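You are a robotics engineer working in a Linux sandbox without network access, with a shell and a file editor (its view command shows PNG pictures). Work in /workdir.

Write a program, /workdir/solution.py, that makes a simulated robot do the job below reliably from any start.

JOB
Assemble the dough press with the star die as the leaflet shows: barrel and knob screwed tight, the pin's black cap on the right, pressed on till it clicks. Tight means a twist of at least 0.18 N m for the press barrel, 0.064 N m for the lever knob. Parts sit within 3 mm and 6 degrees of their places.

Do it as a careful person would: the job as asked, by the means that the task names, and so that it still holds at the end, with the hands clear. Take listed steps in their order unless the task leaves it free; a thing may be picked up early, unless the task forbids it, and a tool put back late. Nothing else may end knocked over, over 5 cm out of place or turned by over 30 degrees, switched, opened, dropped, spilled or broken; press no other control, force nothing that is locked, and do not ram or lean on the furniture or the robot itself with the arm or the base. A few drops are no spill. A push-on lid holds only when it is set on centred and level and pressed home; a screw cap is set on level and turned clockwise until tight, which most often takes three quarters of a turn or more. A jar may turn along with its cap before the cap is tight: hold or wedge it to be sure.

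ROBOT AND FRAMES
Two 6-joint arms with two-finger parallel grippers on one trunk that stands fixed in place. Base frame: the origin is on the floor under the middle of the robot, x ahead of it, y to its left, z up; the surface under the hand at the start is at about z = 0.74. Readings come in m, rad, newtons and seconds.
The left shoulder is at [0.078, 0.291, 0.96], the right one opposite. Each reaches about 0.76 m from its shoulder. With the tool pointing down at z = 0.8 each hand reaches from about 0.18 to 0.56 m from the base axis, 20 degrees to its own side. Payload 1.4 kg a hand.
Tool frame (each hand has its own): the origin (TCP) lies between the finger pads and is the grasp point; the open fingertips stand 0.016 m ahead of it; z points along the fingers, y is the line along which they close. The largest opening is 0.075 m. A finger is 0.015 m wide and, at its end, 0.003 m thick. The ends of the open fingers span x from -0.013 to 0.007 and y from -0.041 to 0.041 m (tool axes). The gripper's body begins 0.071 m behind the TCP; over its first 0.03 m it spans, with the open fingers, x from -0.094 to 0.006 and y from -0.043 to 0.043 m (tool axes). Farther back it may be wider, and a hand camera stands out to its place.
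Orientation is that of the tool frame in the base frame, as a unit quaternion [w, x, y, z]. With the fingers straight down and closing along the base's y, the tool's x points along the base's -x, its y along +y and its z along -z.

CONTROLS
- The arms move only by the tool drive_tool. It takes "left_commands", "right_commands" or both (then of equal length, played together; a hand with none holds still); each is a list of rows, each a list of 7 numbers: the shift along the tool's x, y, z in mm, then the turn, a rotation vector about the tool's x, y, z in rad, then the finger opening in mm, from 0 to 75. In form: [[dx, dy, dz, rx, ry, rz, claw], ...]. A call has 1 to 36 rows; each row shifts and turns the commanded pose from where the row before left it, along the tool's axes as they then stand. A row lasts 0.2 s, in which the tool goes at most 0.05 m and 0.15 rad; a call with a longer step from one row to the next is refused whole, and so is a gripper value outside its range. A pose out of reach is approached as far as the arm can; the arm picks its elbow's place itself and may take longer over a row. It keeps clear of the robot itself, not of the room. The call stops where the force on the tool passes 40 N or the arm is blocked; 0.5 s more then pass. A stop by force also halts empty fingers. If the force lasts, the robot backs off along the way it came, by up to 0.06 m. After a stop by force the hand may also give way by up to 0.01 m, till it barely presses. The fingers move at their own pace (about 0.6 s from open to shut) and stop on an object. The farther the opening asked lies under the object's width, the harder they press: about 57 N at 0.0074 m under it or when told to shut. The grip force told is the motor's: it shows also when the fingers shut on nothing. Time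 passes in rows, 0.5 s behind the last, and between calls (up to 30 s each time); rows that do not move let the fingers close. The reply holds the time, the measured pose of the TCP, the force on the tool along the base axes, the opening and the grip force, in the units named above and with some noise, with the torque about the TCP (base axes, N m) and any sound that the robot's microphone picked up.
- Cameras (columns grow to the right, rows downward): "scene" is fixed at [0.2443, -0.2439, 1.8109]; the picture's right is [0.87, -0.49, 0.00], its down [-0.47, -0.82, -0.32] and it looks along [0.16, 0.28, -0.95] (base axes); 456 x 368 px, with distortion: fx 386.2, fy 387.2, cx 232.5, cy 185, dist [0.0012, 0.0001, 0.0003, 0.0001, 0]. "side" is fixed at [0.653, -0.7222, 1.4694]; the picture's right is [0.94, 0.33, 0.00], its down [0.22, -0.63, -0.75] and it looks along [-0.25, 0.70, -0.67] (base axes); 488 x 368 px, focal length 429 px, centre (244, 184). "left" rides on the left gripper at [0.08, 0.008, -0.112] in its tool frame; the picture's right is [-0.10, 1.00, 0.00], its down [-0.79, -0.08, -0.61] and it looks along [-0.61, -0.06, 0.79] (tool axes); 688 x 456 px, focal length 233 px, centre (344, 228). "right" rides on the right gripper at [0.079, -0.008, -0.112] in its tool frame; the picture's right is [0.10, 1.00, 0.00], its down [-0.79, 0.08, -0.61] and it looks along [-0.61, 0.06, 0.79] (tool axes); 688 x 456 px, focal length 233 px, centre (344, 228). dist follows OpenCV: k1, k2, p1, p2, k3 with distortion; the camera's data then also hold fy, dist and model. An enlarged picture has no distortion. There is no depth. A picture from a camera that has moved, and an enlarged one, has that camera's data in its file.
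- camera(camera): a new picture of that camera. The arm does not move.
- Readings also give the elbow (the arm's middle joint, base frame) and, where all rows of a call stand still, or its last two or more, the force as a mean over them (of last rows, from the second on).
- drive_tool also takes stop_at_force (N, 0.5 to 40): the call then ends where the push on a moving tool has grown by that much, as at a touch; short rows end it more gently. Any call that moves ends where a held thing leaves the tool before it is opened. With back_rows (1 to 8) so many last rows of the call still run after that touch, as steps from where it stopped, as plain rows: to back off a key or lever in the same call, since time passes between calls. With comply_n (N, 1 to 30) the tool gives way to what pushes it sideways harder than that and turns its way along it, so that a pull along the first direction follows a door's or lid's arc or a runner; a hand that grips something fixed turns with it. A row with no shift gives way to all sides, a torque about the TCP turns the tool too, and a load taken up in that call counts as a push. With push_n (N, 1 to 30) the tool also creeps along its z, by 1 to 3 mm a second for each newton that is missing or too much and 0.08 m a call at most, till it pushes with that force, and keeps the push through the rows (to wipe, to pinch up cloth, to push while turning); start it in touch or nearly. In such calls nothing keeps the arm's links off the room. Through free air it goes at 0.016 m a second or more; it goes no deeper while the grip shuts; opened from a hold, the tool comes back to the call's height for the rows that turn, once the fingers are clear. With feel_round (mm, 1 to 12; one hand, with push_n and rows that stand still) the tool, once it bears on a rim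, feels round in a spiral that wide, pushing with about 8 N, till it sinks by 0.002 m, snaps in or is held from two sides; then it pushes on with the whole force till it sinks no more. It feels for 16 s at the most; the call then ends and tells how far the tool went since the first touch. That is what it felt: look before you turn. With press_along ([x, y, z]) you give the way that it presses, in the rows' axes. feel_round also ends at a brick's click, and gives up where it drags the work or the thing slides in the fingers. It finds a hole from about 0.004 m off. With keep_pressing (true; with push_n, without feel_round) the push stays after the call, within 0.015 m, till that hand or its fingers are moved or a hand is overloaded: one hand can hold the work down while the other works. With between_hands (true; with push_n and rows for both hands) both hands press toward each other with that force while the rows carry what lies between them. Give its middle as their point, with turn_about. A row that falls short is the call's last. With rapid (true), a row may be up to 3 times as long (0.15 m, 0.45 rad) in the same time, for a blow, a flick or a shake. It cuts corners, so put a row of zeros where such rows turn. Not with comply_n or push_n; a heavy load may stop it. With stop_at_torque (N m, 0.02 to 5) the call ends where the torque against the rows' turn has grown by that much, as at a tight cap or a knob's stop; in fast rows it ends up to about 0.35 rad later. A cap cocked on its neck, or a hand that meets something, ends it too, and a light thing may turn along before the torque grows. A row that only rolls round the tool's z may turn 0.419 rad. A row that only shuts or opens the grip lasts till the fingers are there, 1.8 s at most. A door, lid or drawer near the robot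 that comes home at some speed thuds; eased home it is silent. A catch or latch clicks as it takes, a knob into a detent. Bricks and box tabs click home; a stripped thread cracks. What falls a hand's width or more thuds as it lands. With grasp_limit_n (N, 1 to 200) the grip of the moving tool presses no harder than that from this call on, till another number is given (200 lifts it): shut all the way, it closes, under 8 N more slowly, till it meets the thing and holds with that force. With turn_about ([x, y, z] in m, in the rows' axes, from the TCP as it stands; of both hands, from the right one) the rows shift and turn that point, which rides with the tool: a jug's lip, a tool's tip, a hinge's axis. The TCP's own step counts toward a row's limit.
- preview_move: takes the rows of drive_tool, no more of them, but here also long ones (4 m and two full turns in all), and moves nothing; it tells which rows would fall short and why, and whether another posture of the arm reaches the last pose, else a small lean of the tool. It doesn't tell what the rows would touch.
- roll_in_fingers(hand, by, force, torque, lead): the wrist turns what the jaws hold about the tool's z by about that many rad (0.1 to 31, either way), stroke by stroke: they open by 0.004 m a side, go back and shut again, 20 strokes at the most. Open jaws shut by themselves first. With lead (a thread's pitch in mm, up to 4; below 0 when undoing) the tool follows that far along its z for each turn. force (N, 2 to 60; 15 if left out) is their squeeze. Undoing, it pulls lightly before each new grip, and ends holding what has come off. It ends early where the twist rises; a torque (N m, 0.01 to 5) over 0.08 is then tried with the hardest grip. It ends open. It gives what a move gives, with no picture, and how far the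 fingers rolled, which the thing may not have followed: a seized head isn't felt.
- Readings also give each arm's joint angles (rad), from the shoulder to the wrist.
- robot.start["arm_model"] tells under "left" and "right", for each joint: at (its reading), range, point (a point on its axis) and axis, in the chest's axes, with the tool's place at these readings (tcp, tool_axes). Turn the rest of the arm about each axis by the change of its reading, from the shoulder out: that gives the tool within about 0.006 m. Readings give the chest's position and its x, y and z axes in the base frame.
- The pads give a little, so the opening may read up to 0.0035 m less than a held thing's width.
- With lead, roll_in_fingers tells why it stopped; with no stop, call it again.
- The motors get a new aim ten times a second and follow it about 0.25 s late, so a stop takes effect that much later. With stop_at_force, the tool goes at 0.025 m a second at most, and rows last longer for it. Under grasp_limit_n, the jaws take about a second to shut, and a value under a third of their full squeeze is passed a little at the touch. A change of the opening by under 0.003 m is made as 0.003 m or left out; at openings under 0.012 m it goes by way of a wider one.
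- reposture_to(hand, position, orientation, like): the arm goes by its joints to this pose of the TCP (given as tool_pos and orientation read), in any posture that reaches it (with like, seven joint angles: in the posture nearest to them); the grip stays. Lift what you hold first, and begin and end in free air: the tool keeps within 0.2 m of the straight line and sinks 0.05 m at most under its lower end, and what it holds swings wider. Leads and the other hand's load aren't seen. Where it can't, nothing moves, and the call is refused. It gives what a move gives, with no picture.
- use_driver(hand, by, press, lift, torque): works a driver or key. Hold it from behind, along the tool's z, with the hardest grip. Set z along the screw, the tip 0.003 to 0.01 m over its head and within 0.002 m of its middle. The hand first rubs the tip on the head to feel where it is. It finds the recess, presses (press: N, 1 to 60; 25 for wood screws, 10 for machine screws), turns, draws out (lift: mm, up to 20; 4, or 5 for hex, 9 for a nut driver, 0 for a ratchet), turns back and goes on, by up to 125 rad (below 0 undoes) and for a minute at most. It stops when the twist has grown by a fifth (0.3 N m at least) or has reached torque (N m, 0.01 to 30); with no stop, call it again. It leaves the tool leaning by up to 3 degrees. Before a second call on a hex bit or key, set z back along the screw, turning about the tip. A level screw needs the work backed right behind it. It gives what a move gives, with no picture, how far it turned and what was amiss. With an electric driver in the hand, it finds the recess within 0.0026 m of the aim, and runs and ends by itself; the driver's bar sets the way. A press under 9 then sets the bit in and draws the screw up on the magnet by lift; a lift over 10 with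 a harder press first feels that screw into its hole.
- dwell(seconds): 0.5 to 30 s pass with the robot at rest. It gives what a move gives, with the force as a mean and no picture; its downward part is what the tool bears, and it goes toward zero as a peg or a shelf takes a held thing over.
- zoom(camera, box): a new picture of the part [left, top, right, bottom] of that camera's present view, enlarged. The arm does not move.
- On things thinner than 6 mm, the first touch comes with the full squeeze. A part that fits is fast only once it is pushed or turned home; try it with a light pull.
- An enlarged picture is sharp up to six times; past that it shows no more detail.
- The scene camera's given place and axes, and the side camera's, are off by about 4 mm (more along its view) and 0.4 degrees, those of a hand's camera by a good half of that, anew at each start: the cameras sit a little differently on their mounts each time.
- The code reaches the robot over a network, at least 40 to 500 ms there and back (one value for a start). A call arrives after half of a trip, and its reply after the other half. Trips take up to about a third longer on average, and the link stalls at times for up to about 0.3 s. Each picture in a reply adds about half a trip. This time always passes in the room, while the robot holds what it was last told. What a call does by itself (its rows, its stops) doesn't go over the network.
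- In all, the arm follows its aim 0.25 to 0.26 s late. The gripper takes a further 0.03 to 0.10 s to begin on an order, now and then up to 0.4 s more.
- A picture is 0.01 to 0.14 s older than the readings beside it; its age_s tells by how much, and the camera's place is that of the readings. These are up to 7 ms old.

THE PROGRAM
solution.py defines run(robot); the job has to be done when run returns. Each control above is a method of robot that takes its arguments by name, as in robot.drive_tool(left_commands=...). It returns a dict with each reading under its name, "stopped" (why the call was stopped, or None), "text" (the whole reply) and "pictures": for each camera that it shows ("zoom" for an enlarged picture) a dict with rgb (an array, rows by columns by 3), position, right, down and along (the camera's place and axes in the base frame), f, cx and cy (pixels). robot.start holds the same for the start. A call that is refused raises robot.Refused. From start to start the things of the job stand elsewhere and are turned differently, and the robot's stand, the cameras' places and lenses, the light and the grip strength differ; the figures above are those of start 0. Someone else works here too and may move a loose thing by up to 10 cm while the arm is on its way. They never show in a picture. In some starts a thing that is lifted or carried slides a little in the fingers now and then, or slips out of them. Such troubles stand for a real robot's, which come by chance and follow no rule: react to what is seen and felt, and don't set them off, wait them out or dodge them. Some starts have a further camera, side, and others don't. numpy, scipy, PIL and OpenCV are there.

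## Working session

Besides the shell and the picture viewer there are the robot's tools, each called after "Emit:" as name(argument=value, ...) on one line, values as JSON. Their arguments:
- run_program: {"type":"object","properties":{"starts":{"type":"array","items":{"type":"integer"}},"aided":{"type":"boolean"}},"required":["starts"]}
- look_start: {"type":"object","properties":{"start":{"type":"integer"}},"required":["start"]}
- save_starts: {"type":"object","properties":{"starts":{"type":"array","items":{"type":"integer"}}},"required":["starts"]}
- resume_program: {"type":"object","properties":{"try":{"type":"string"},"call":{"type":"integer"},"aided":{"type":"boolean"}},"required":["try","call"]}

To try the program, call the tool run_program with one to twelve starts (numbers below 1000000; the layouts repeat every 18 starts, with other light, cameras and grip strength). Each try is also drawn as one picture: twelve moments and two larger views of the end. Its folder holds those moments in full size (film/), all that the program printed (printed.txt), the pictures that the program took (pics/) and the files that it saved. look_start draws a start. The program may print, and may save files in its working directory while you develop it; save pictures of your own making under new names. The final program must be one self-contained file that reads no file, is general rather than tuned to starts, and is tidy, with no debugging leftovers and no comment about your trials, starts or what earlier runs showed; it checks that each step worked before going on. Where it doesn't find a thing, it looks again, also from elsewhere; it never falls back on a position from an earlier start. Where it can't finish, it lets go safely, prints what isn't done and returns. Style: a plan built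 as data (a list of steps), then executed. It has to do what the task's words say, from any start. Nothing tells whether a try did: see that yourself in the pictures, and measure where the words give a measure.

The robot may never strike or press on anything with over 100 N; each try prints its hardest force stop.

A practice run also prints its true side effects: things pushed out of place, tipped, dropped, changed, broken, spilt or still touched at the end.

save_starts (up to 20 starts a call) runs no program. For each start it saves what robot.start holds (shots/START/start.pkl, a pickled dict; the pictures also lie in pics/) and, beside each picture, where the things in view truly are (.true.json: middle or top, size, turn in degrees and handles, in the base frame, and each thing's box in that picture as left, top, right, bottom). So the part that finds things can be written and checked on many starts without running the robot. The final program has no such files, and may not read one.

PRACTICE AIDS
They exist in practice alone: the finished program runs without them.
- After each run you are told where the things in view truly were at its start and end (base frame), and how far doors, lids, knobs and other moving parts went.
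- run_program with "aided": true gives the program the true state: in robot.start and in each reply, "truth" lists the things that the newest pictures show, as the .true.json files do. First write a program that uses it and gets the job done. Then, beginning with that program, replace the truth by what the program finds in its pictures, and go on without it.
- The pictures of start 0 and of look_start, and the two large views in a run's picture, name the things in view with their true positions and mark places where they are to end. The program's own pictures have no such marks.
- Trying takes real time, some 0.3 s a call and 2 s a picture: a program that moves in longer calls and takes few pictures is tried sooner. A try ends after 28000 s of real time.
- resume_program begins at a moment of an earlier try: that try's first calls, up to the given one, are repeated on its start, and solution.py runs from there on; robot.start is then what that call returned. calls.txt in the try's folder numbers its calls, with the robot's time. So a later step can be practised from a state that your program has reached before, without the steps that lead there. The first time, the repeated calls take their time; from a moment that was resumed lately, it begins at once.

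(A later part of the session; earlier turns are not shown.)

```bash
cd /workdir; cat src/g_cell.py src/h_survey.py
```

```text
# ---------------------------------------------------------------- moving and looking

class Cell:
    """The robot and what it knows of the things before it."""

    def __init__(self, robot):
        self.robot, self.calibration = robot, Calibration()
        self.arms = {hand: Arm(hand, robot.start, self.calibration) for hand in SIDES}
        self.table_colours = {name: View(picture).table for name, picture in robot.start["pictures"].items()}
        self.loose, self.mounted, self.doubted, self.lost_stand = {}, {}, set(), True
        self.backdrop, self.clutter, self.reserved, self.inland = Backdrop(), [], [], np.zeros(GRID.shape[:2])
        self.random, self.troubles, self.heard = np.random.default_rng(0), 0, ""

    @property
    def stand(self):
        return self.calibration.stand()

    def other(self, arm):
        return next(other for other in self.arms.values() if other is not arm)

    def holder(self, name):
        return next((arm for arm in self.arms.values() if arm.part == name), None)

    def knows(self, name):
        if name == "stand":
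            return not self.lost_stand
        return name in self.loose or name in self.mounted or self.holder(name) is not None

    def bodies(self, without=()):
        """The parts that no hand holds. Loose ones are known in the base frame, mounted ones in the stand's."""
        poses = {"stand": self.stand, **self.loose, **{name: self.stand @ at for name, at in self.mounted.items()}}
        return [Body(SHAPES[name], at) for name, at in poses.items() if name not in without and not self.holder(name)]

    def clearance(self, arm, joints, gap=None, load=None, without=(), alone=False):
        """For each posture, the free space to the things around and that to the table."""
        balls = arm.balls(joints, gap, load)
        flat = balls.reshape(-1, 4)
        things = self.bodies(without) + self.clutter + [self.backdrop, ROOM] + ([] if alone else [self.other(arm)])
        gaps = np.min([thing.gaps(flat) for thing in things], 0).reshape(balls.shape[:2])
        return gaps.min(1), (balls[..., 2] - balls[..., 3]).min(1) - TABLE_Z

    # ------------------------------------------------------------ moves

    def drive(self, aims, **options):
        """Plays aims for one arm or both, a row each; returns why it was stopped, if it was."""
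        if not all(np.isfinite(path).all() and joint_room(path).min() > -0.15 for path in aims.values()):
            raise Trouble("a move leads out of reach")
        aims = {arm: arm.paced(path) for arm, path in aims.items()}
        count = max(map(len, aims.values()))
        aims = {arm: np.r_[path, np.repeat(path[-1:], count - len(path), 0)] for arm, path in aims.items()}
        for first in range(0, count, 36):
            pieces = {arm: path[first:first + 36] for arm, path in aims.items()}
            reply = self.robot.drive_tool(**{arm.hand + "_commands": arm.rows(piece) for arm, piece in pieces.items()}, **options)
            self.take_in(reply)
            for arm, piece in pieces.items():
                arm.aim = piece[-1]
                if reply["stopped"]:
                    arm.aim = arm.joints
                    arm.lag.doubt_bias()
            if reply["stopped"]:
                return reply["stopped"]
        return None

    def take_in(self, reply):
        self.heard += reply["text"]
        for arm in self.arms.values():
            if arm.hand + "_tool_pos" in reply:
                arm.read(reply)

    def move(self, arm, path, knock=0.0, free=False):
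        """Follows postures; a slow move through free air also tells how the joints lag."""
        before, (aims, signs) = arm.joints, arm.lead(path, knock)
        stopped = self.drive({arm: aims})
        if stopped:
            raise Trouble(f"the {arm.hand} arm was stopped: {stopped}")
        if free:
            arm.lag.learn(signs, arm.joints - before, arm.aim - arm.joints)

    def glide(self, arm, tool, pace=3.0, about=(0, 0, 0), free=True):
        self.move(arm, arm.line(tool, pace, about), 0.004, free)

    def settle(self, arm, tool, within=1.5, about=(0, 0, 8)):
        """Goes straight to a pose in free air until a point of the tool is near enough; returns how far off it is."""
        def off():
            return np.linalg.norm((carry(arm.tool, about) - carry(tool, about)) * [1, 1, 0.7])

        if off() > 20:
            self.move(arm, arm.line(blend(arm.tool, tool, 1 - 9 / off()), 12, about), free=True)
        for _ in range(4):
            self.glide(arm, tool, about=about)
            if off() < within:
                break
        return off()

    def relax(self, arm):
        """Takes the strain out of an arm."""
        self.drive({arm: np.linspace(arm.aim, arm.joints + arm.lag.at(0), 4)[1:]})

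    def set_claw(self, arm, claw, **options):
        arm.claw = claw
        self.drive({arm: np.array([arm.aim])}, **options)

    def is_free(self, arm, postures, ends):
        """Whether a path keeps its distance, which may be less near its ends."""
        path = np.r_[postures[:1], eased(arm.hand, postures, 14.0)]
        if joint_room(path).min() < min(0.02, joint_room(postures[[0, -1]]).min() - 1e-6):
            return False
        way = 14.0 * np.arange(len(path))
        need = np.minimum(np.minimum(ends[0] + 0.1 * way, ends[1] + 0.1 * way[::-1]) - 3, 16)
        return all((np.minimum(*self.clearance(arm, path[i::4], load=arm.load)) >= need[i::4]).all()
                   for i in range(min(4, len(path))))

    def retreats(self, arm, posture, count):
        """Random postures that lie back along the fingers and up from a given one."""
        tool = self.calibration.frames(arm.hand, posture)[-1]
        return arm.joints_for(np.array([shift(z=up) @ tool @ shift(z=-back) for up, back in self.random.uniform(0, 90, (count, 2))]))

    def route(self, arm, goal):
        """Postures to pass through on a free way to a goal posture."""
        start = arm.joints
        ends = np.minimum(*self.clearance(arm, np.array([start, goal]), load=arm.load))
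        if self.is_free(arm, np.array([start, goal]), ends):
            return np.array([start, goal])
        for count, size, retreat in ((1, 0.12, 0), (2, 0.12, 0), (0, 0, 1), (1, 0.3, 0), (1, 0.2, 1), (2, 0.25, 0), (2, 0.4, 1)):
            shares = np.sort(self.random.uniform(-0.1, 1.1, (150, count, 1)), 1).clip(0, 1)
            vias = start + shares * (goal - start) + size * (self.random.normal(size=(150, count, 6)) - [0, 0.8, 0, 0.6, 0, 0])
            if retreat:
                vias = np.concatenate([self.retreats(arm, start, 150)[:, None], vias, self.retreats(arm, goal, 150)[:, None]], 1)
            routes = sorted((np.r_[[start], via, [goal]] for via in vias if joint_room(via).min() > 0.05),
                            key=lambda postures: np.linalg.norm(np.diff(postures, axis=0) * [2, 2, 1.5, 1, 1, 0.7], axis=1).sum())
            for postures in routes[:70]:
                if (np.minimum(*self.clearance(arm, postures[1:-1], load=arm.load)).min() > 14
                        and self.is_free(arm, postures, ends)):
                    return postures
        raise Trouble(f"no free way for the {arm.hand} arm")

    def go(self, arm, posture):
        arm.exit = None
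        self.move(arm, eased(arm.hand, self.route(arm, posture), 38.0))

    def travel(self, arm, tool):
        if joint_room(arm.joints_for(tool)) < 0:
            raise Trouble("a place is out of reach")
        self.go(arm, arm.joints_for(tool))

    def rest(self, arm, reading):
        """Takes an arm out of the way, to where its tool reads about this pose."""
        if np.linalg.norm((tool_at(arm.hand, arm.joints) - reading)[:3, 3]) > 30:
            self.go(arm, joints_for(arm.hand, reading))

    # ------------------------------------------------------------ looks

    def picture(self, camera, whole=None, points=None, most=3.0):
        """A new view from a camera; given its whole view and some points, enlarged on these."""
        if points is not None:
            pixels = whole.pixels(points)
            low, high = np.clip(pixels.min(0), 0, whole.size), np.clip(pixels.max(0), 0, whole.size)
            size = whole.size * max(((high - low) / whole.size).max(), 1 / most)
            if size[0] < 0.85 * whole.size[0]:
                corner = np.clip((low + high - size) / 2, 0, whole.size - size)
                box = [int(v) for v in (*corner, *(corner + size))]
                return View(self.robot.zoom(camera=camera, box=box)["pictures"]["zoom"], self.table_colours[camera])
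        return View(self.robot.camera(camera=camera)["pictures"][camera], self.table_colours[camera])

    def blank_view(self, arm):
        view = View(self.robot.start["pictures"][arm.hand], self.table_colours[arm.hand])
        view.at = self.calibration.camera(arm)
        return view

    def look(self, arm, bodies=None, margin=12.0, most=3.0):
        """A view from a hand's camera, enlarged on some bodies."""
        view = self.picture(arm.hand, self.blank_view(arm), bodies and around(bodies, margin), most)
        view.at = self.calibration.camera(arm)
        return view

    def hiding(self, without):
        """All that may hide a part from a camera."""
        hands = [Body(hand_shapes(arm.gap), arm.tool) for arm in self.arms.values()]
        loads = [Body(arm.load.shapes, arm.tool @ arm.load.at) for arm in self.arms.values() if arm.load and arm.part not in without]
        return self.bodies(without) + hands + loads

    def sight(self, arm, view, shapes, place, own_doubt, without, least=0.0):
        """Fits shapes whose pose is a function of the calibration's state, and learns from it. Returns the pose or None."""
        def relative(state):
            return invert(self.calibration.camera(arm, state)) @ place(state)

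        view.at = self.calibration.camera(arm)
        doubt = self.calibration.doubt(relative) + own_doubt
        fit = Fit([view], Body(shapes, place(self.calibration.state)), root(doubt), self.hiding(without))
        if not fit.good or fit.support < least:
            return None
        seen = invert(view.at) @ fit.at
        self.calibration.learn(relative, seen, doubt, fit.remaining)
        view.at = self.calibration.camera(arm)
        return view.at @ seen

    def see_stand(self, arm, view=None):
        """The stand's pose as a hand's camera sees it."""
        for doubt in (0, 4):
            self.calibration.doubt_stand(doubt)
            view = view or self.look(arm, [Body(SHAPES["stand"], self.stand)], 12 + 3 * doubt)
            seen = self.sight(arm, view, SHAPES["stand"], self.calibration.stand, spread(0.3, 0.2), ["stand"], 0.55)
            if seen is not None:
                return seen
            view = None
        self.lost_stand = True
        raise Trouble("the stand is not where it was")

    def see_loose(self, arm, name, doubt=5.0):
        at = self.loose[name]
        body = showing(name, at)
        view = self.look(arm, [body], 2.5 * doubt + 6)
        middle = on_table(*body.corners().mean(0)[:2])
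        modes = freedom((doubt, doubt, 0), (0, 0, doubt), invert(at) @ middle)
        seen = self.sight(arm, view, body.shapes, lambda state: at, modes.T @ modes, [name])
        if seen is None:
            del self.loose[name]
            raise Trouble(f"the {name} is not where it was")
        moved = seen @ invert(at) @ middle
        self.loose[name] = on_table(*moved[:2, 3], yaw_of(moved)) @ invert(middle) @ at
        return seen

    def see_mounted(self, arm, name, stand, view=None, looser=0.0):
        """Measures how a part sits on the stand, as just seen by this hand; False if it is not seen there."""
        body, (shifts, tilts) = Body(SHAPES[name], stand @ self.mounted[name]), PLAY[name]
        view = view or self.look(arm, [body], 10 + 3 * looser)
        hinge = invert(SEATS[name]) @ shift(*PIVOT) if name == "lever" else None
        fit = Fit([view], body, freedom(np.add(shifts, looser), np.add(tilts, 1.5 * looser), hinge), self.hiding([name]))
        if fit.good:
            self.mounted[name] = invert(stand) @ fit.at
        return fit.good

    def see_load(self, arm):
        """Measures how the held part sits in the fingers; False if it is not seen there."""
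        body, best = Body(arm.load.shapes, arm.tool @ arm.load.at), None
        for doubt in (1.0, 3.0, 7.0):
            view = self.look(arm, [body], 6 * doubt + 4, 5.0)
            modes = freedom((min(2 * doubt, 8), 1.5, min(2 * doubt, 8)), (0.7, 2 * doubt, 0.7), invert(arm.load.at))
            fit = Fit([view], body, modes, self.hiding([arm.part]))
            best = fit if fit.likely and (best is None or fit.support > best.support + 0.05) else best
            if best and best.support > 0.6 and (doubt > 1 or np.abs(best.amounts).max() < 2):
                break
        if best:
            arm.load.at = invert(arm.tool) @ best.at
        return best is not None


# ---------------------------------------------------------------- finding things

GRID = np.stack(np.meshgrid(np.arange(150.0, 901, 5), np.arange(-480.0, 481, 5), [TABLE_Z], indexing="ij"), -1)[:, :, 0]


def on_grid(values, places):
    """The values of the grid's cells at some places, or 0 beyond it."""
    cells = ((places[..., :2] - GRID[0, 0, :2])[..., ::-1] / 5).astype(np.float32)
    found = cv2.remap(values.astype(np.float32), cells.reshape(len(cells), -1, 2), None, cv2.INTER_LINEAR)
    return found.reshape(places.shape[:-1])


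def telltale(name):
    """The shape by whose paint a thing is sought."""
    return SHAPES[name][-1 if name == "pin" else 0]


def disc(radius):
    return cv2.getStructuringElement(cv2.MORPH_ELLIPSE, (2 * radius + 1,) * 2)


class Backdrop:
    """The boards that lean back behind the work: for each y of the grid, the x at which they meet the table."""

    def __init__(self):
        self.foot = np.full(GRID.shape[1], GRID[-1, 0, 0])

    def beyond(self, points):
        return points[..., 0] - np.interp(points[..., 1], GRID[0, :, 1], self.foot)

    def gaps(self, balls):
        return np.minimum(0.82 * (0.7 * (balls[:, 2] - TABLE_Z) - self.beyond(balls)) - balls[:, 3], ROOMY)


class Scan:
    """A whole view from one camera, in which things are sought."""

    def __init__(self, cell, arm=None):
        self.cell, self.arm = cell, arm
        self.view = cell.look(arm) if arm else cell.picture("scene")
        self.features = self.view.features(cv2.GaussianBlur(self.view.rgb, (0, 0), 0.6))
        self.open = np.ones(self.features.shape[:2], np.uint8)
        for hider in (other for other in cell.arms.values() if other is not arm):
            balls = hider.balls(hider.joints, load=hider.load)[0]
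            depths = (balls[:, :3] - self.view.eye) @ self.view.at[:3, 2]
            for pixel, radius, depth in zip(self.view.pixels(balls[:, :3]), balls[:, 3], depths):
                if depth > 60:
                    cv2.circle(self.open, tuple(pixel.astype(int).tolist()), int(self.view.f[0] * (radius + 10) / depth), 0, -1)
        if arm:
            self.open[self.covered([Body(hand_shapes(arm.gap), arm.tool)], 4)] = 0
        self.bare, self.within = self.table_top()

    def covered(self, bodies, margin, paints=PAINTS):
        """The pixels that those shapes of some bodies cover which have one of these paints."""
        mask = np.zeros_like(self.open)
        for body, shape in ((body, shape) for body in bodies for shape in body.shapes if shape.paint in paints):
            points = carry(body.at, shape.balls()[:, :3] if isinstance(shape, Turned) else shape.corners)
            cv2.fillConvexPoly(mask, cv2.convexHull(self.view.pixels(points).clip(-3000, 3000).round().astype(np.int32)), 1)
        return cv2.dilate(mask, disc(margin)) > 0

    def like(self, paint):
        return likeness(self.features, PAINT_VALUES[PAINT_INDEX[paint]], 0.55).astype(np.float32)

    def from_above(self, image):
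        return cv2.remap(image.astype(np.float32), self.view.pixels(GRID).astype(np.float32), None, cv2.INTER_LINEAR) > 0.5

    def table_top(self):
        """The cells of the grid that show bare table, and those that lie within its edges."""
        red, blue, light = np.moveaxis(self.features, -1, 0)
        bare = self.from_above((blue - red > -0.14) & (np.maximum(np.abs(red), np.abs(blue)) < 0.22) & (light > -0.7) & (self.open > 0))
        count, labels, stats, _ = cv2.connectedComponentsWithStats(cv2.erode(bare.astype(np.uint8), disc(3)))
        points = np.argwhere((labels > 0) & (stats[labels, cv2.CC_STAT_AREA] > 300))[:, ::-1]
        within = np.zeros(bare.shape, np.uint8)
        if len(points):
            cv2.fillConvexPoly(within, cv2.convexHull(points.astype(np.int32)), 1)
        return bare, cv2.dilate(within, disc(2)) > 0

    def map_backdrop(self):
        shown = self.from_above(self.open * ~self.covered(self.cell.bodies(), 2))
        pale = self.from_above(self.like("white")) & ~self.bare & shown & (GRID[..., 0] > 560) & (GRID[..., 1] < 300)
        board = cv2.morphologyEx(cv2.morphologyEx(pale.astype(np.uint8), cv2.MORPH_OPEN, disc(1)), cv2.MORPH_CLOSE, disc(2))
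        count, labels, stats, _ = cv2.connectedComponentsWithStats(board)
        board = (stats[labels, cv2.CC_STAT_AREA] > 500) & (labels > 0)
        foot = np.where(board, GRID[..., 0], GRID[-1, 0, 0]).min(0)
        self.cell.backdrop.foot = minimum_filter1d(median_filter(foot, 15), 17) - 3

    def map_clutter(self):
        """Takes whatever else stands on the table for a prism as high as the parts are."""
        cell = self.cell
        shown = self.from_above(self.open * ~self.covered(cell.bodies(), 3))
        occupied = shown & self.within & ~self.bare & (cell.backdrop.beyond(GRID) < -10)
        count, labels = cv2.connectedComponents(cv2.morphologyEx(occupied.astype(np.uint8), cv2.MORPH_OPEN, disc(3)))
        outlines = [GRID[cv2.dilate((labels == label).astype(np.uint8), disc(2)) > 0] for label in range(1, count)]
        cell.clutter = [Body([Convex("white", np.r_[points, points + 66 * EZ])], np.eye(4))
                        for points in (points[ConvexHull(points[:, :2]).vertices] for points in outlines)]
        edged = np.pad(self.within.astype(np.uint8), 1)
        cell.inland = np.maximum(cell.inland, 5 * cv2.distanceTransform(edged, cv2.DIST_L2, 5)[1:-1, 1:-1])

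    def patches(self, name, like):
        """The pixels in the middle of the likeliest patches of a thing's paint."""
        size = np.ptp(telltale(name).corners, axis=0)[:2].prod() ** 0.5
        blur = max(0.3 * size * self.view.f[0] / (self.view.eye[2] - TABLE_Z), 1.0)
        heap = cv2.GaussianBlur(like, (0, 0), blur) - 0.7 * cv2.GaussianBlur(like, (0, 0), 2.5 * blur)
        peaks = np.argwhere((heap == cv2.dilate(heap, disc(int(2 * blur)))) & (heap > max(0.06, 0.3 * heap.max())))
        return peaks[np.argsort(-heap[tuple(peaks.T)])[:4], ::-1]

    def match(self, body, paint, like, others):
        """Slides a body over the table to where its paint best covers a patch; returns how well, and the pose."""
        pixels = self.view.pixels(body.corners())
        middle, step = (pixels.min(0) + pixels.max(0)) / 2, max(np.ptp(pixels, axis=0).max() / 30, 0.7)
        grid = middle + step * np.stack(np.meshgrid(*[np.arange(-32, 33)] * 2), -1)
        _, number, paints = self.view.cast([body] + others, grid[14:-14, 14:-14].reshape(-1, 2))
        mask = ((number >= 0) & (number < len(body.shapes)) & (paints == PAINT_INDEX[paint])).reshape(37, 37).astype(np.float32)
        patch = cv2.remap(like, grid.astype(np.float32), None, cv2.INTER_LINEAR)
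        merits = cv2.matchTemplate(patch, 1.8 * mask - 0.8 * cv2.dilate(mask, disc(3)), cv2.TM_CCORR) / max(mask.sum(), 20)
        best = np.array(np.unravel_index(merits.argmax(), merits.shape))[::-1] - 14
        a, b = self.view.at_height([middle, middle + step * best], body.corners()[:, 2].mean())
        return merits.max(), shift(*b - a) @ body.at

    def support(self, pixel, height):
        """The pose of the spot, on the table or on the stand's base, under a point that is seen at some height."""
        x, y, _ = place = self.view.at_height(pixel, TABLE_Z + BASE_TOP + height)
        if self.cell.knows("stand") and (np.abs(carry(invert(self.cell.stand), place)[:2]) < BASE_HALF).all():
            return on_table(x, y) @ shift(z=BASE_TOP)
        return on_table(*self.view.at_height(pixel, TABLE_Z + height)[:2])

    def guesses(self, name):
        """Poses that a thing may have, the likeliest first."""
        cell, paint = self.cell, telltale(name).paint
        others = cell.bodies([name] + ([] if cell.knows("stand") else ["stand", *cell.mounted]))
        alike = [other for other, value in PAINTS.items() if likeness(np.array(value), PAINT_VALUES[PAINT_INDEX[paint]]) > 0.2]
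        like = self.like(paint) * self.open * ~self.covered(others, 1, alike)
        places = self.view.at_height(np.stack(np.meshgrid(*map(np.arange, self.view.size)), -1), TABLE_Z + 15)
        like *= on_grid((self.within | (cell.inland > 0)).astype(np.float32), places) * (cell.backdrop.beyond(places) < 5)
        pixels, found = self.patches(name, like), []
        if name == "block" and "pin" in cell.loose:
            pixels = np.r_[pixels, [self.view.pixels(carry(cell.loose["pin"], (0, 0, 17)))]]
        for pixel, rest in itertools.product(pixels, RESTS[name]):
            middle = carry(rest, telltale(name).corners.mean(0))
            spot = self.support(pixel, middle[2])
            yaws = [0] if is_round(name, rest) else np.arange(0, 90 if name == "block" else 360, 15) * DEG
            tried = [self.match(showing(name, spot @ turn(EZ, yaw) @ shift(*-middle[:2]) @ rest), paint, like, others) for yaw in yaws]
            merits = np.array([merit for merit, _ in tried])
            found += [tried[i] for i in np.flatnonzero(merits == maximum_filter1d(merits, 7, mode="wrap"))]
        least = max([0.2] + [0.6 * merit for merit, _ in found])
        return [at for merit, at in sorted(found, key=lambda pair: -pair[0])[:10] if merit > least]

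    def locate(self, name):
        """The pose of a thing, made out in enlarged views of its likeliest places, or None."""
        cell, best, view = self.cell, None, None
        riders = cell.mounted if name == "stand" else {}
        for at in self.guesses(name):
            body = showing(name, at)
            if view is None or not view.inside(view.pixels(body.corners())).all():
                view = cell.look(self.arm, [body], 30) if self.arm else cell.picture("scene", self.view, around([body], 30), 5.0)
            others = cell.hiding([name, *riders]) + [Body(SHAPES[rider], at @ seat) for rider, seat in riders.items()]
            fit = Fit([view], body, on_its_support(body, 4.0, 6.0), others)
            if fit.good and fit.merit > 0.42 and (best is None or fit.merit > best.merit):
                best = fit
        return best and best.at

    def is_gone(self, name):
        body = showing(name, self.cell.loose[name])
        if not self.view.inside(self.view.pixels(body.corners().mean(0))) or not self.open[self.covered([body], 0)].all():
            return False
        cover, shown = self.view.cover(body, self.cell.bodies([name]))
        return shown > 0.6 and cover < 0.2

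    def update(self):
        """Seeks whatever is unknown or has left its place."""
        cell = self.cell
        for name in [name for name in cell.loose if self.is_gone(name)]:
            del cell.loose[name]
        for name in RESTS:
            at = None if cell.knows(name) or (cell.lost_stand and name != "stand") else self.locate(name)
            if at is not None and name == "stand":
                cell.calibration.set_stand(at, 5.0 if self.arm or cell.calibration.learned else 1.0)
                cell.lost_stand = False
            elif at is not None:
                cell.loose[name] = at


def tuck(cell, arm):
    """Folds an arm out of the scene camera's sight of the table."""
    side = SIDES[arm.hand]
    cell.rest(arm, shift(112, 180 * side, 1010) @ down(-66 * DEG * side))


def viewpoints(cell, arm, target, distances=(110, 150, 200)):
    """Free tool poses from which a hand's camera sees a place, and their postures."""
    heading = np.arctan2(target[1] - 300 * SIDES[arm.hand], target[0] - 60)
    tools = np.array([shift(*target) @ down(heading + yaw * DEG, pitch * DEG, lean * DEG) @ shift(20, 0, -distance)
                      for yaw, pitch, lean, distance in itertools.product(range(-45, 46, 15), range(0, 51, 10), (-20, 0, 20), distances)])
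    joints = arm.joints_for(tools)
    tools = tools[(joint_room(joints) > 0.15) & (np.abs(np.nan_to_num(joints[:, 5])) < 1.3)]
    if len(tools):
        tools = tools[np.minimum(*cell.clearance(arm, arm.joints_for(tools), alone=True)) > 24]
    return tools, arm.joints_for(tools)


LOOKOUTS = [(380, 60), (400, 260), (560, 130)]


def survey(cell, wanted):
    """Finds everything with the scene camera; the hands' cameras go on to seek those wanted things that it misses."""
    empty = [arm for arm in cell.arms.values() if not arm.part]
    for arm in empty:
        tuck(cell, arm)
    scan = Scan(cell)
    if not cell.inland.any():
        scan.map_backdrop()
    scan.update()
    if len(empty) == 2 and cell.knows("stand"):
        scan.map_backdrop()
        scan.map_clutter()
    for (x, y), arm in itertools.product(LOOKOUTS, empty):
        if all(map(cell.knows, wanted)):
            return
        tools, joints = viewpoints(cell, arm, (x, y * SIDES[arm.hand], TABLE_Z + 90), (170, 220))
        high = tools[:, 2, 3] > TABLE_Z + POST_TOP + 40
        if high.any():
            cell.travel(arm, tools[high][np.argmax(joint_room(joints[high]) + cell.random.normal(0, 0.1, high.sum()))])
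            Scan(cell, arm).update()
            tuck(cell, arm)
    missing = [name for name in wanted if not cell.knows(name)]
    if missing:
        raise Trouble("not found: " + ", ".join(missing))
```

```bash
cd /workdir; cat src/i_grips.py src/j_handle.py
```

```text
# ---------------------------------------------------------------- how the parts are held

ROLLS = turns(EZ, np.arange(24) * -15 * DEG)
HOVER = 45.0


def holds(width, point, depth, tilts, liked=25, headings=(0,), dislike=0.0):
    """Ways to hold a part: the middle of the pads, depth along the fingers, meets a point of it."""
    return [(shift(*point) @ down(heading * DEG, tilt * DEG) @ shift(2.5, 0, -depth), width, dislike + 0.003 * abs(tilt - liked))
            for tilt in tilts for heading in headings]


class Handling:
    """The ways to hold a part; those of makeshift only serve to shift it on the table."""

    def __init__(self, ways, makeshift=(), squeeze=30.0, lift=HOVER, spare=26.0, rolls=ROLLS):
        self.holds, self.widths, self.dislike = map(np.array, zip(*ways, *makeshift))
        self.proper = np.arange(len(self.holds)) < len(ways)
        self.squeeze, self.lift, self.rolls = squeeze, lift, rolls
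        self.wide, self.slack = min(self.widths[0] + spare, OPEN), self.widths[0] + 12


HANDLING = {
    "dish": Handling(holds(54, (0, 0, 14), 6, range(0, 51, 10)) + holds(54, (0, 0, 15), 9, range(0, 51, 10), dislike=0.08), squeeze=25.0),
    "die": Handling(holds(43, (0, 0, 11.5), 12, range(0, 46, 5), liked=15)),
    "barrel": Handling(holds(49.5, (0, 0, 50), 4, range(-60, 141, 10))
                       + holds(49.5, (0, 0, 46), 11, range(-60, 141, 10), dislike=0.05), spare=15.0),
    "piston": Handling(holds(24, (0, 0, 67.5), 8, range(0, 101, 10))),
    "lever": Handling([way for y in (0, 20, -20) for way in
                       holds(16, (0, y, 11.5), 9, range(-20, 41, 10), headings=(90, -90), dislike=0.001 * abs(y))],
                      holds(8, STUD + 6 * EZ, 12, (15, 30), headings=range(0, 360, 30), dislike=0.25),
                      squeeze=45.0, rolls=ROLLS[:1]),
    "pin": Handling(holds(22, (0, 0, 63), 10, [*range(0, 56, 5), 65, 75, 85]), squeeze=60.0, lift=60.0),
    "cap": Handling(holds(22, (0, 0, 11), 10, range(0, 46, 5)), squeeze=60.0),
    "knob": Handling(holds(34, (0, 0, 18), 8, range(0, 51, 10), liked=15), spare=20.0),
    "stand": Handling(holds(35.6, (0, 79.4, 158), 2, range(-45, 76, 15), liked=0, headings=(0, 180))
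                      + holds(40.6, (0, 76, 176), 2, range(-45, 76, 15), liked=0, headings=(90, -90), dislike=0.1),
                      squeeze=60.0, lift=55.0, rolls=ROLLS[:1]),
    "post": Handling([way for z in (105, 120, 135) for way in
                      holds(35.6, (0, 79.4, z), 3, range(20, 101, 10), liked=55, headings=(180,))],
                     squeeze=40.0, spare=22.0, rolls=ROLLS[:1]),
    "press": Handling([(shift(z=70) @ down(0, tilt * DEG) @ shift(-5.5, 0, -16), 0, 0.003 * tilt) for tilt in range(10, 51, 10)]),
    "nudge": Handling([(shift(0, -2.3, 10) @ down(90 * DEG, tilt * DEG) @ turn(EZ, roll * DEG) @ shift(z=-16), 0, 0.003 * abs(tilt - 40))
                       for tilt in range(25, 66, 10) for roll in (90, -90)], rolls=ROLLS[:1]),
}


PUT_DOWN_AS = {name: [UPRIGHT] for name in SEATS} | {"barrel": RESTS["barrel"], "pin": RESTS["pin"][1:]}


def comfort(*postures):
    """A mark for a set of postures: positive if all of them keep clear of the joints' ends."""
    room = np.min([joint_room(joints) for joints in postures], 0)
    bent = np.nan_to_num(np.abs(postures[0][..., 4:]) @ [0.06, 0.04])
    return np.where(room > 0.07, 0.5 + np.minimum(room, 0.35) - bent, 0.0)


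def backed(tools, back):
    """Tool poses that stand back by a vector, less its part along the line on which the fingers close."""
    out, closing = tools.copy(), tools[..., :3, 1]
    out[..., :3, 3] += back - (closing @ back)[..., None] * closing
    return out


def rate_stances(cell, arm, tools, back, gap, without=(), tries=24):
    """Marks for tool poses (holds by rolls) that are reached along a line from back; 0 where one cannot be."""
    flat = tools.reshape(-1, 4, 4)
    postures = [arm.joints_for(backed(flat, back * share) if gap else shift(*back * share) @ flat) for share in (0, 0.4, 1)]
    marks = comfort(*postures) * (carry_balls(flat, HAND_BALLS) @ [0, 0, 1, -1] > TABLE_Z).all(1)
    rank = np.argsort(np.argsort(-marks.reshape(tools.shape[:2]), 1), 1).ravel()
    marks[rank >= tries] = 0
    for joints in postures:
        left = np.flatnonzero(marks > 0)
        if len(left):
            around, above = cell.clearance(arm, joints[left], gap, without=without, alone=True)
            marks[left] = np.where((around > 2) & (above > 1), marks[left] - 0.012 * np.maximum(12 - around, 0) / 2, 0)
    return marks.reshape(tools.shape[:2])


class Stances:
    """For a part at a pose, the best tool pose and its mark for each arm and hold.

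    The tool must also be able to turn the part clockwise by sweep steps. After troubles, the marks vary by chance.
    """

    def __init__(self, cell, name, at, back, gap, without=(), tries=24, sweep=0, hand=None):
        handling, self.at = HANDLING[name], at
        tools = at @ handling.rolls[None] @ handling.holds[:, None]
        marks = np.array([rate_stances(cell, arm, tools, back, gap, without, tries)
                          if hand in (None, arm.hand) and arm.part in (None, name) else np.zeros(tools.shape[:2])
                          for arm in cell.arms.values()])
        marks = np.min([np.roll(marks, -i, 2) for i in range(sweep + 1)], 0)
        marks *= 1 - 0.05 * min(cell.troubles, 4) * cell.random.random(marks.shape)
        self.marks = np.where(marks.max(2) > 0, marks.max(2) - handling.dislike, 0)
        self.tools = tools[np.arange(len(tools)), marks.argmax(2)]


def pick_stances(cell, name):
    return Stances(cell, name, cell.loose[name], HANDLING[name].lift * EZ, HANDLING[name].wide)


def stances_at_stand(cell, name, at, back, gap, **options):
    """The stances for a pose and a way back from it that are given in the stand's frame."""
    return Stances(cell, name, cell.stand @ at, cell.stand[:3, :3] @ back, gap, **options)


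def best_stance(cell, purpose, name, at, back, gap, **options):
    """The best arm for work at a pose in the stand's frame, and its tool pose relative to that one."""
    def plan():
        stances = stances_at_stand(cell, name, at, back, gap, **options)
        index = np.unravel_index(stances.marks.argmax(), stances.marks.shape)
        if stances.marks[index] <= 0:
            return None
        return list(cell.arms.values())[index[0]], invert(stances.at) @ stances.tools[index]

    return planned(purpose, plan)


def in_the_way(cell, name):
    """What a part that is put down has to keep clear of, the way of the dish into the stand included."""
    lane = Body([Block("white", (-45, 45), (-170, -100), (0, 60))], cell.stand)
    return cell.bodies([name]) + cell.clutter + cell.reserved + [cell.backdrop, ROOM] + [lane] * ("dish" not in cell.mounted)


def free_spots(cell, name, radius):
    """Places where a part can be put down for a new grip: one near each arm and one between them."""
    grid = np.array(list(itertools.product(range(290, 561, 15), range(-330, 331, 15), [TABLE_Z + 12])), float)
    room = np.min([thing.gaps(points_as_balls(grid, radius + 25.0)) for thing in in_the_way(cell, name)], 0)
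    room = np.minimum(room, on_grid(cell.inland, grid) - radius - 40)
    reach = np.array([np.hypot(grid[:, 0] - 60, grid[:, 1] - 300 * side) for side in SIDES.values()])
    strains = [np.abs(reach[0] - 350), np.abs(reach[1] - 350), reach.max(0) - 350]
    return [grid[np.argmax(np.minimum(room, 20) + 10 * np.minimum(room + 12, 0) - 0.25 * strain), :2] for strain in strains]


def resting_places(cell, name):
    """The stances at poses in which a part can be put down."""
    radius = {"lever": 60, "barrel": 35, "pin": 35, "piston": 30}.get(name, 22)
    poses = [on_table(x, y, yaw) @ rest for x, y in free_spots(cell, name, radius) for rest in PUT_DOWN_AS[name]
             for yaw in ([0] if is_round(name, rest) else np.arange(0, 360, 20) * DEG)]
    things = in_the_way(cell, name)
    return [Stances(cell, name, at, HOVER * EZ, HANDLING[name].wide, [name], tries=2)
            for at in poses if min(thing.gaps(Body(SHAPES[name], at).balls()).min() for thing in things) > 10]


class Haul:
    """One arm's way with a part: the hold, the tool poses at both ends, and where it rests if this is not yet its seat."""

    def __init__(self, cell, name, start, end, marks, rest=None):
        index = np.unravel_index(marks.argmax(), marks.shape)
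        self.name, self.arm, self.hold, self.mark = name, list(cell.arms.values())[index[0]], index[1], marks.max()
        self.start, self.end, self.rest = start.tools[index] if start else None, end.tools[index], rest


def plan_haul(cell, name, seat=None):
    """The next haul that brings a part to the stances at its seat, by way of up to two rests; with no seat, to any rest."""
    handling, holder = HANDLING[name], cell.holder(name)
    if holder:
        start, first = None, np.outer([arm is holder for arm in cell.arms.values()], np.arange(len(handling.holds)) == holder.hold)
    elif name in cell.loose:
        start = pick_stances(cell, name)
        first = start.marks
    else:
        raise Trouble(f"the {name} is lost")
    hauls, onward = [], seat.marks * handling.proper if seat else np.ones(first.shape)
    if first.max() <= 0 or onward.max() <= 0:
        return None
    if seat:
        hauls.append(Haul(cell, name, start, seat, np.minimum(first, onward) * (0.1 if holder and is_askew(holder) else 1)))
        if hauls[0].mark > 0.4:
            return hauls[0]
    rests = resting_places(cell, name)
    for _ in range(2 if seat else 1):
        through = [np.minimum(rest.marks, np.minimum(rest.marks, onward).max()) * 0.75 for rest in rests]
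        hauls += [Haul(cell, name, start, rest, np.minimum(first, marks), rest.at) for rest, marks in zip(rests, through)]
        onward = np.max(through + [onward], 0)
    return max((haul for haul in hauls if haul.mark > 0), key=lambda haul: haul.mark, default=None)


def is_askew(arm):
    """Whether a held part has slid far from its hold."""
    hold = HANDLING[arm.part].holds[arm.hold]
    grip = invert(arm.load.at)
    if arm.part == "lever":
        return np.linalg.norm(step_between(hold, grip) * [1, 1, 1, 30, 30, 30]) > 10
    return abs(grip[2, 3] - hold[2, 3]) > 7 or angle_between(grip[2, :3], hold[2, :3]) > 18 * DEG


# ---------------------------------------------------------------- taking parts and putting them down

def park(cell, arm):
    cell.rest(arm, shift(225, 335 * SIDES[arm.hand], 1010) @ down(0, 5 * DEG))


def approach(cell, arm, tool):
    """Travels to a pose near the work, to which the hand will also withdraw; an idle arm makes way."""
    other = cell.other(arm)
    ahead = arm.balls(np.linspace(arm.joints, arm.joints_for(tool), 8), load=arm.load).reshape(-1, 4)
    if not other.engaged and other.gaps(ahead + [0, 0, 0, 15]).min() < ROOMY:
        try:
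            park(cell, other)
        except Trouble:
            park(cell, arm)
            park(cell, other)
    cell.travel(arm, tool)
    arm.exit = tool[:3, 3]


def withdraw(cell, arm):
    """Gets a hand free of the work; the fingers open unless they carry a part."""
    if not arm.part and arm.claw != arm.opening:
        before = arm.gap
        cell.set_claw(arm, arm.opening)
        if before < arm.gap < arm.opening - 3:  # They are wedged in something, which they would take along.
            arm.opening = (before + arm.gap) / 2 + 1
            cell.set_claw(arm, arm.opening)
    place, arm.exit = arm.exit, None
    if place is not None:
        cell.move(arm, arm.line(pose(arm.tool[:3, :3], place), 12))


def let_go(cell, arm, opening):
    cell.relax(arm)
    arm.part, arm.load, arm.opening = None, None, opening
    withdraw(cell, arm)


def holds_width(arm, width):
    return abs(arm.gap - width + 1) < 4.5


def close_on(cell, arm, name, relative, see, squeeze=None):
    """Leads the open fingers onto a thing and shuts them; see tells its pose, which is checked again at the last."""
    handling, at = HANDLING[name], see()
    for _ in range(3):
        cell.settle(arm, at @ relative)
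        at = see()
        if np.linalg.norm((at @ relative - arm.tool)[:3, 3]) < 3:
            break
    arm.opening = arm.claw
    cell.set_claw(arm, 0.0, grasp_limit_n=squeeze or handling.squeeze)
    if not holds_width(arm, handling.widths).any():
        raise Trouble(f"the fingers missed the {name}")
    return at


def take_on(arm, name, hold, at, relative):
    """Notes that the fingers, meant to be at a pose relative to a thing, have shut on it and drawn it to their middle."""
    held = invert(arm.tool) @ at
    arm.part, arm.hold, arm.load = name, hold, Body(SHAPES[name], shift(y=-(held @ relative)[1, 3]) @ held)


def check_load(cell, arm, may_be_hidden=False):
    if not holds_width(arm, HANDLING[arm.part].widths[arm.hold]) or not (cell.see_load(arm) or may_be_hidden):
        raise Trouble(f"the {arm.part} is not seen in the fingers")


def pick(cell, haul):
    arm, name, handling = haul.arm, haul.name, HANDLING[haul.name]
    relative = invert(cell.loose[name]) @ haul.start

    def see():
        cell.see_loose(arm, name)
        return cell.loose[name]

    arm.claw = arm.opening = handling.wide
    approach(cell, arm, backed(haul.start, handling.lift * EZ))
    take_on(arm, name, haul.hold, close_on(cell, arm, name, relative, see), relative)
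    del cell.loose[name]
    arm.exit = None
    cell.move(arm, arm.line(shift(z=handling.lift) @ arm.tool, 5 if name == "pin" else 12))
    check_load(cell, arm)


def upright_on(at, target):
    """A round part's pose moved onto a target with the least turning."""
    return pose(swing(at[:3, 2], target[:3, 2])[:3, :3] @ at[:3, :3], target[:3, 3])


def tool_for(arm, target):
    """The tool pose that brings the held part to a pose."""
    if arm.part != "lever":
        target = upright_on(arm.tool @ arm.load.at, target)
    return target @ invert(arm.load.at)


def put_down(cell, haul):
    arm, name = haul.arm, haul.name
    approach(cell, arm, backed(haul.end, HOVER * EZ))
    cell.see_load(arm)
    cell.settle(arm, tool_for(arm, shift(z=4) @ haul.rest), within=2)
    cell.glide(arm, tool_for(arm, shift(z=-1.5) @ haul.rest), 2, free=False)
    cell.loose[name] = haul.rest
    let_go(cell, arm, HANDLING[name].wide)
    cell.see_loose(arm, name)


def find(cell, name):
    """Makes sure that a part's place is known, and notes what else has been moved."""
    if not cell.holder(name):
        Scan(cell).update()
    if not cell.knows(name) or not cell.knows("stand"):
        survey(cell, ["stand", name])


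def set_aside(cell, name):
    find(cell, name)
    haul = planned(f"put the {name} aside", lambda: plan_haul(cell, name))
    if not cell.holder(name):
        pick(cell, haul)
    put_down(cell, haul)


def empty_hands(cell):
    for arm in cell.arms.values():
        if arm.part:
            set_aside(cell, arm.part)


def fetch(cell, name, seat, back, **options):
    """Brings a part to where it stands back from its seat (both in the stand's frame); returns the arm that has it."""
    def plan():
        return plan_haul(cell, name, stances_at_stand(cell, name, seat, back, HANDLING[name].slack, without=[name], **options))

    for _ in range(5):
        find(cell, name)
        haul = planned(f"take the {name}", plan)
        if not cell.holder(name):
            pick(cell, haul)
            if is_askew(haul.arm):
                continue
        if haul.rest is None:
            approach(cell, haul.arm, shift(*cell.stand[:3, :3] @ back) @ haul.end)
            return haul.arm
        put_down(cell, haul)
    raise Trouble(f"the {name} could not be fetched")


def align(cell, arm, seat):
    """Brings the held part to a pose in the stand's frame by sight; returns the stand's pose as this hand sees it."""
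    for _ in range(4):
        stand = cell.see_stand(arm)
        check_load(cell, arm)
        goal = tool_for(arm, stand @ seat)
        if np.linalg.norm(carry(arm.tool - goal, arm.tip)) < 4:
            break
        cell.settle(arm, goal, 2.0, arm.tip)
    return stand
```

```bash
cd /workdir; cat src/k_stand.py src/m_plan.py
```

```text
# ---------------------------------------------------------------- measuring the hands, and setting the stand right

def calibrate(cell):
    """Each hand looks at the stand from three postures that differ widely."""
    for arm in cell.arms.values():
        tools, joints = viewpoints(cell, arm, carry(cell.stand, (0, 10, 70)))
        if not len(tools):
            continue
        tuck(cell, cell.other(arm))
        taken = [np.median(joints, 0) + 0.1 * cell.troubles * cell.random.normal(size=6)]
        for choose in (np.argmin, np.argmax, np.argmax):
            index = choose(cdist(joints, taken).min(1))
            taken.append(joints[index])
            cell.travel(arm, tools[index])
            cell.see_stand(arm)


STAND_LIFT, STAND_WEIGHT, STAND_MIDDLE = 14.0, 3.5, np.array([0, 28, 45])


def placing(at):
    return np.array([at[0, 3], at[1, 3], yaw_of(at)])


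def awkwardness(places):
    """How ill a place of the stand (x, y, yaw) suits the left hand with the pin and the right one with the post."""
    x, y, yaw = np.moveaxis(places, -1, 0)
    return ((x - 470) / 65) ** 2 + ((y - 45) / 100) ** 2 + (wrap(yaw + 105 * DEG) / (18 * DEG)) ** 2


def discomfort(cell, places):
    """The awkwardness of some places of the stand, with more where it crowds tall things or has them before its front."""
    cost = awkwardness(places)
    for name, weight in (("pin", 2.0), ("barrel", 0.8), ("piston", 0.5)):
        if name in cell.loose:
            middle = Body(SHAPES[name], cell.loose[name]).corners().mean(0)
            x, y = np.moveaxis(middle[:2] - places[..., :2], -1, 0)
            cos, sin = np.cos(places[..., 2]), np.sin(places[..., 2])
            for spot, radius in (((0, -160), 110), ((0, 60), 150)):
                cost = cost + 3 * weight * np.maximum(1 - np.hypot(cos * x + sin * y - spot[0], cos * y - sin * x - spot[1]) / radius, 0)
    return cost


def footprint_gaps(places, points):
    """The free space between the stand's base at some places and the nearest of some points."""
    x, y = np.moveaxis(points[:, :2] - places[..., None, :2], -1, 0)
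    cos, sin = np.cos(places[..., 2:]), np.sin(places[..., 2:])
    across, along = np.abs(cos * x + sin * y) - BASE_HALF[0], np.abs(cos * y - sin * x) - BASE_HALF[1]
    return (np.hypot(np.maximum(across, 0), np.maximum(along, 0)) + np.minimum(np.maximum(across, along), 0)).min(-1)


def ground_plan(body):
    return np.unique((body.balls()[:, :2] / 8).round(), axis=0) * 8


def works_with_stand_at(cell, place, plan):
    now = cell.calibration.state[42:].copy()
    cell.calibration.state[42:] = place
    works = bool(plan())
    cell.calibration.state[42:] = now
    return works


def is_cut_off(cell, name, place):
    """Whether a loose part can be taken now, but not with the stand at another place."""
    def can_take():
        return pick_stances(cell, name).marks.max() > 0.3

    return can_take() and not works_with_stand_at(cell, place, can_take)


def stand_routes(cell, plan):
    """Ways to shift the stand just above the table, the best first, each with the loose parts that are in its way.

    Given a planning function, they end only where that finds a way.
    """
    start = placing(cell.stand)
    plans = {name: ground_plan(Body(SHAPES[name], at)) for name, at in cell.loose.items() if name != "pin" or at[2, 2] < 0.9}
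    movable = {name: points for name, points in plans.items() if name in SEATS}
    rim = GRID[(cell.inland > 0) & (cell.inland <= 5)][::4]
    fixed = np.concatenate([points for name, points in plans.items() if name not in SEATS] + [rim[:, :2]]
                           + [ground_plan(body) for body in cell.clutter] + [np.c_[cell.backdrop.foot, GRID[0, :, 1]][::3]])
    fixed = fixed[np.linalg.norm(fixed - start[:2], axis=1) < 420]

    def costs(paths):
        def short(points):
            gaps = footprint_gaps(paths, points)
            least = min(footprint_gaps(start, points) - 1, 12)
            return np.maximum(np.maximum(least - gaps.min(1), 24 - gaps[:, -1]), 0)

        blocking = {name: short(points) > 0 for name, points in movable.items()}
        length = np.linalg.norm(np.diff(paths, axis=1) * [1, 1, 100], axis=2).sum(1)
        return discomfort(cell, paths[:, -1]) + 0.4 * short(fixed) + sum(blocking.values()) + 0.002 * length, blocking

    goals = np.array(list(itertools.product(range(430, 521, 10), range(-50, 121, 10), np.arange(-113, -92, 4) * DEG)))
    goals = goals[np.argsort(costs(goals[:, None])[0])]
    goals = itertools.islice((goal for goal in goals[:600:13] if works_with_stand_at(cell, goal, plan)), 4) if plan else goals[:60:3]
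    routes = []
    for goal in goals:
        turned = wrap(goal[2] - start[2])
        for angle in [turned, turned - 2 * np.pi * np.sign(turned)] if abs(turned) > 2.2 else [turned]:
            paths = swerving_paths(cell, start, np.r_[goal[:2], start[2] + angle])
            cost, blocking = costs(paths)
            best = cost.argmin()
            routes.append((cost[best], paths[best], [name for name in blocking if blocking[name][best]]))
    return sorted(routes, key=lambda route: route[0])


def swerving_paths(cell, start, goal, count=120):
    """Random paths between two places of the stand: a shift, a shift with the turn, and another shift."""
    knots = start + np.sort(cell.random.random((count, 2, 1)), 1) * (goal - start)
    knots += cell.random.normal(0, 45, (count, 1, 3)) + cell.random.normal(0, 15, (count, 2, 3))
    knots[0], knots[..., 2] = (start, goal), (start[2], goal[2])
    corners = np.broadcast_arrays(start, knots[:, 0], knots[:, 1], goal)
    pieces = [np.linspace(a, b, steps + 1, axis=1)[:, 1:] for a, b, steps in zip(corners, corners[1:], (4, 14, 4))]
    return np.concatenate([corners[0][:, None]] + pieces, 1)


def first_leg(cell, path):
    """The arm, the hold and the piece of a path with which the fewest and easiest carries of the stand begin."""
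    handling = HANDLING["stand"]
    tools = np.array([on_table(*place) for place in path])[None] @ handling.holds[:, None]
    marks = np.concatenate([rate_stances(cell, arm, tools, handling.lift * EZ, handling.wide, ["stand"], len(path))
                            for arm in cell.arms.values()])
    dislike, effort, leg = np.tile(handling.dislike, 2), np.zeros(len(path)), None
    for first in range(len(path) - 2, -1, -1):
        worst = np.minimum.accumulate(marks[:, first:], 1)[:, 1:]
        efforts = np.where(worst > 0.4, 2 - worst + dislike[:, None] + effort[first + 1:], np.inf)
        effort[first], leg = efforts.min(), np.unravel_index(efforts.argmin(), efforts.shape)
    if np.isinf(effort[0]):
        return None
    arm, hold = divmod(leg[0], len(handling.holds))
    return list(cell.arms.values())[arm], hold, path[:leg[1] + 2]


def carry_stand(cell, arm, hold, path):
    handling = HANDLING["stand"]
    relative = handling.holds[hold]
    arm.claw = arm.opening = handling.wide
    approach(cell, arm, shift(z=handling.lift) @ cell.stand @ relative)
    at = close_on(cell, arm, "stand", relative, lambda: cell.see_stand(arm))
    take_on(arm, "stand", hold, at, relative)
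    grip = invert(at) @ arm.tool @ shift(y=-(invert(at @ relative) @ arm.tool)[1, 3])
    lifted = arm.joints_for(np.array([shift(z=STAND_LIFT) @ on_table(*place) @ grip for place in path]))
    landed = arm.joints_for(on_table(*path[-1]) @ grip)
    postures = np.r_[eased(arm.hand, np.r_[[arm.joints], lifted[:1]], 5), eased(arm.hand, lifted, 11),
                     eased(arm.hand, np.r_[lifted[-1:], [landed]], 4)]
    bearing = np.array([arm.strain(joints, STAND_WEIGHT * EZ, carry(invert(grip), STAND_MIDDLE)) for joints in postures])
    bearing[[0, 1, -2, -1]] *= [[0.3], [0.7], [0.5], [0]]
    stopped = cell.drive({arm: arm.lead(postures)[0][1:] + bearing})
    now = arm.tool @ invert(grip)
    cell.calibration.set_stand(on_table(*placing(now)), 6.0)
    arm.exit = arm.tool[:3, 3] + handling.lift * EZ
    let_go(cell, arm, handling.wide)
    if stopped:
        raise Trouble(f"the {arm.hand} arm was stopped: {stopped}")
    cell.see_stand(arm)


def place_stand(cell, plan=None, bearable=1.0):
    """Turns and shifts the stand to where both hands can work on it, and where a planning function finds a way."""
    for _ in range(10):
        find(cell, "stand")
        now = discomfort(cell, placing(cell.stand)) if not plan or plan() else np.inf
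        routes = stand_routes(cell, plan) if now > bearable else []
        if not routes or now < min(discomfort(cell, routes[0][1][-1]) + 0.5, routes[0][0] + 1):
            return
        if any(arm.part for arm in cell.arms.values()):
            empty_hands(cell)
            continue
        legs = ((first_leg(cell, path), path, blocking) for _, path, blocking in routes[:8])
        leg, path, blocking = next((found for found in legs if found[0]), (None, None, None))
        if leg is None:
            raise Trouble("no way to carry the stand")
        blocking += [name for name in SEATS if name in cell.loose and is_cut_off(cell, name, path[-1])]
        if blocking:
            clear_away(cell, blocking[0], [Body(SHAPES["stand"][:1], on_table(*place)) for place in path[::2]])
        else:
            carry_stand(cell, *leg)
    raise Trouble("the stand does not get to a good place")


def clear_away(cell, name, spaces):
    cell.reserved = spaces
    try:
        set_aside(cell, name)
    finally:
        cell.reserved = []


def make_room(cell, plan):
    """Moves whatever keeps a planning function from finding a way: a held part, a loose one or the stand."""
    empty_hands(cell)
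    if plan():
        return
    for name, at in [(name, at) for name, at in cell.loose.items() if name in SEATS]:
        cell.loose[name] = shift(z=-1000) @ at
        helps = plan()
        cell.loose[name] = at
        if helps:
            clear_away(cell, name, [Body([Turned("white", [(0, 0), (70, 0), (70, 60), (0, 60)])], on_table(*at[:2, 3]))])
            return
    place_stand(cell, plan)


# ---------------------------------------------------------------- the plan

def find_parts(cell):
    survey(cell, ["stand", *SEATS])


def clear_hands(cell):
    for arm in cell.arms.values():
        park(cell, arm)


# What each step does, the part that it fits, and how.
PLAN = [
    ("find the stand and the parts", None, find_parts, {}),
    ("measure the hands against the stand", None, calibrate, {}),
    ("set the stand where both hands reach it", None, place_stand, {}),
    ("slide the dish under the shelf", "dish", slide_dish, {}),
    ("lay the star die on the neck", "die", drop_in, dict(name="die", clear=7, depth=6.5, hover=24)),
    ("set the barrel on the neck", "barrel", drop_in, dict(name="barrel", clear=12.2, rest=6.8)),
    ("screw the barrel tight", "barrel", screw_tight, dict(name="barrel")),
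    ("put the piston in the barrel", "piston", drop_in, dict(name="piston", clear=51, depth=8, hover=18, beyond=-2)),
    ("lay the lever in the slot", "lever", lay_lever, {}),
    ("push the pin in from the left", "pin", insert_pin, {}),
    ("press the cap on from the right till it clicks", "cap", press_cap, {}),
    ("set the knob on the stud", "knob", start_knob, {}),
    ("screw the knob tight", "knob", screw_tight, dict(name="knob")),
    ("centre the lever", "lever", centre_lever, {}),
    ("push the pin's head home", "pin", seat_pin, {}),
    ("see that the dish is still at its stop", "dish", slide_dish, {}),
    ("take the hands clear", None, clear_hands, {}),
]
TRIES = 7


def get_free(cell):
    """Takes both hands out of the work; a part that is still in the fingers stays there."""
    for arm in cell.arms.values():
        if arm.part and not holds_width(arm, HANDLING[arm.part].widths[arm.hold]):
            arm.part, arm.load = None, None
        try:
            cell.relax(arm)
            withdraw(cell, arm)
        except Trouble as trouble:
            print(f"while withdrawing: {trouble}")


def give_up(cell):
    get_free(cell)
    for arm in cell.arms.values():
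        try:
            if arm.part:
                set_aside(cell, arm.part)
            park(cell, arm)
        except Trouble as trouble:
            print(f"while letting go: {trouble}")


def recover(cell, trouble):
    get_free(cell)
    survey(cell, ["stand"])
    if isinstance(trouble, NoWay):
        make_room(cell, trouble.plan)
        return
    if cell.troubles in (2, 4):
        empty_hands(cell)
    if cell.mounted:
        place_stand(cell, bearable=5.0)


def run(robot):
    cell, troubles, todo, setback = Cell(robot), [0] * len(PLAN), list(range(len(PLAN))), None
    while todo and troubles[todo[0]] < TRIES:
        words, part, action, options = PLAN[todo[0]]
        cell.troubles = troubles[todo[0]]
        try:
            if setback:
                recover(cell, setback)
            action(cell, **options)
            print(f"done: {words}")
            todo, setback = todo[1:], None
        except (Trouble, robot.Refused) as trouble:
            print(f"trouble with '{words}': {trouble}")
            troubles[todo[0]] += 1
            undone = [i for i in range(todo[0]) if PLAN[i][1] and (PLAN[i][1] not in cell.mounted or PLAN[i][1] in cell.doubted)]
            todo, setback = sorted({*undone, *todo}), trouble
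            cell.doubted.clear()
    if todo:
        give_up(cell)
        print("not done: " + "; ".join(PLAN[i][0] for i in todo))
```

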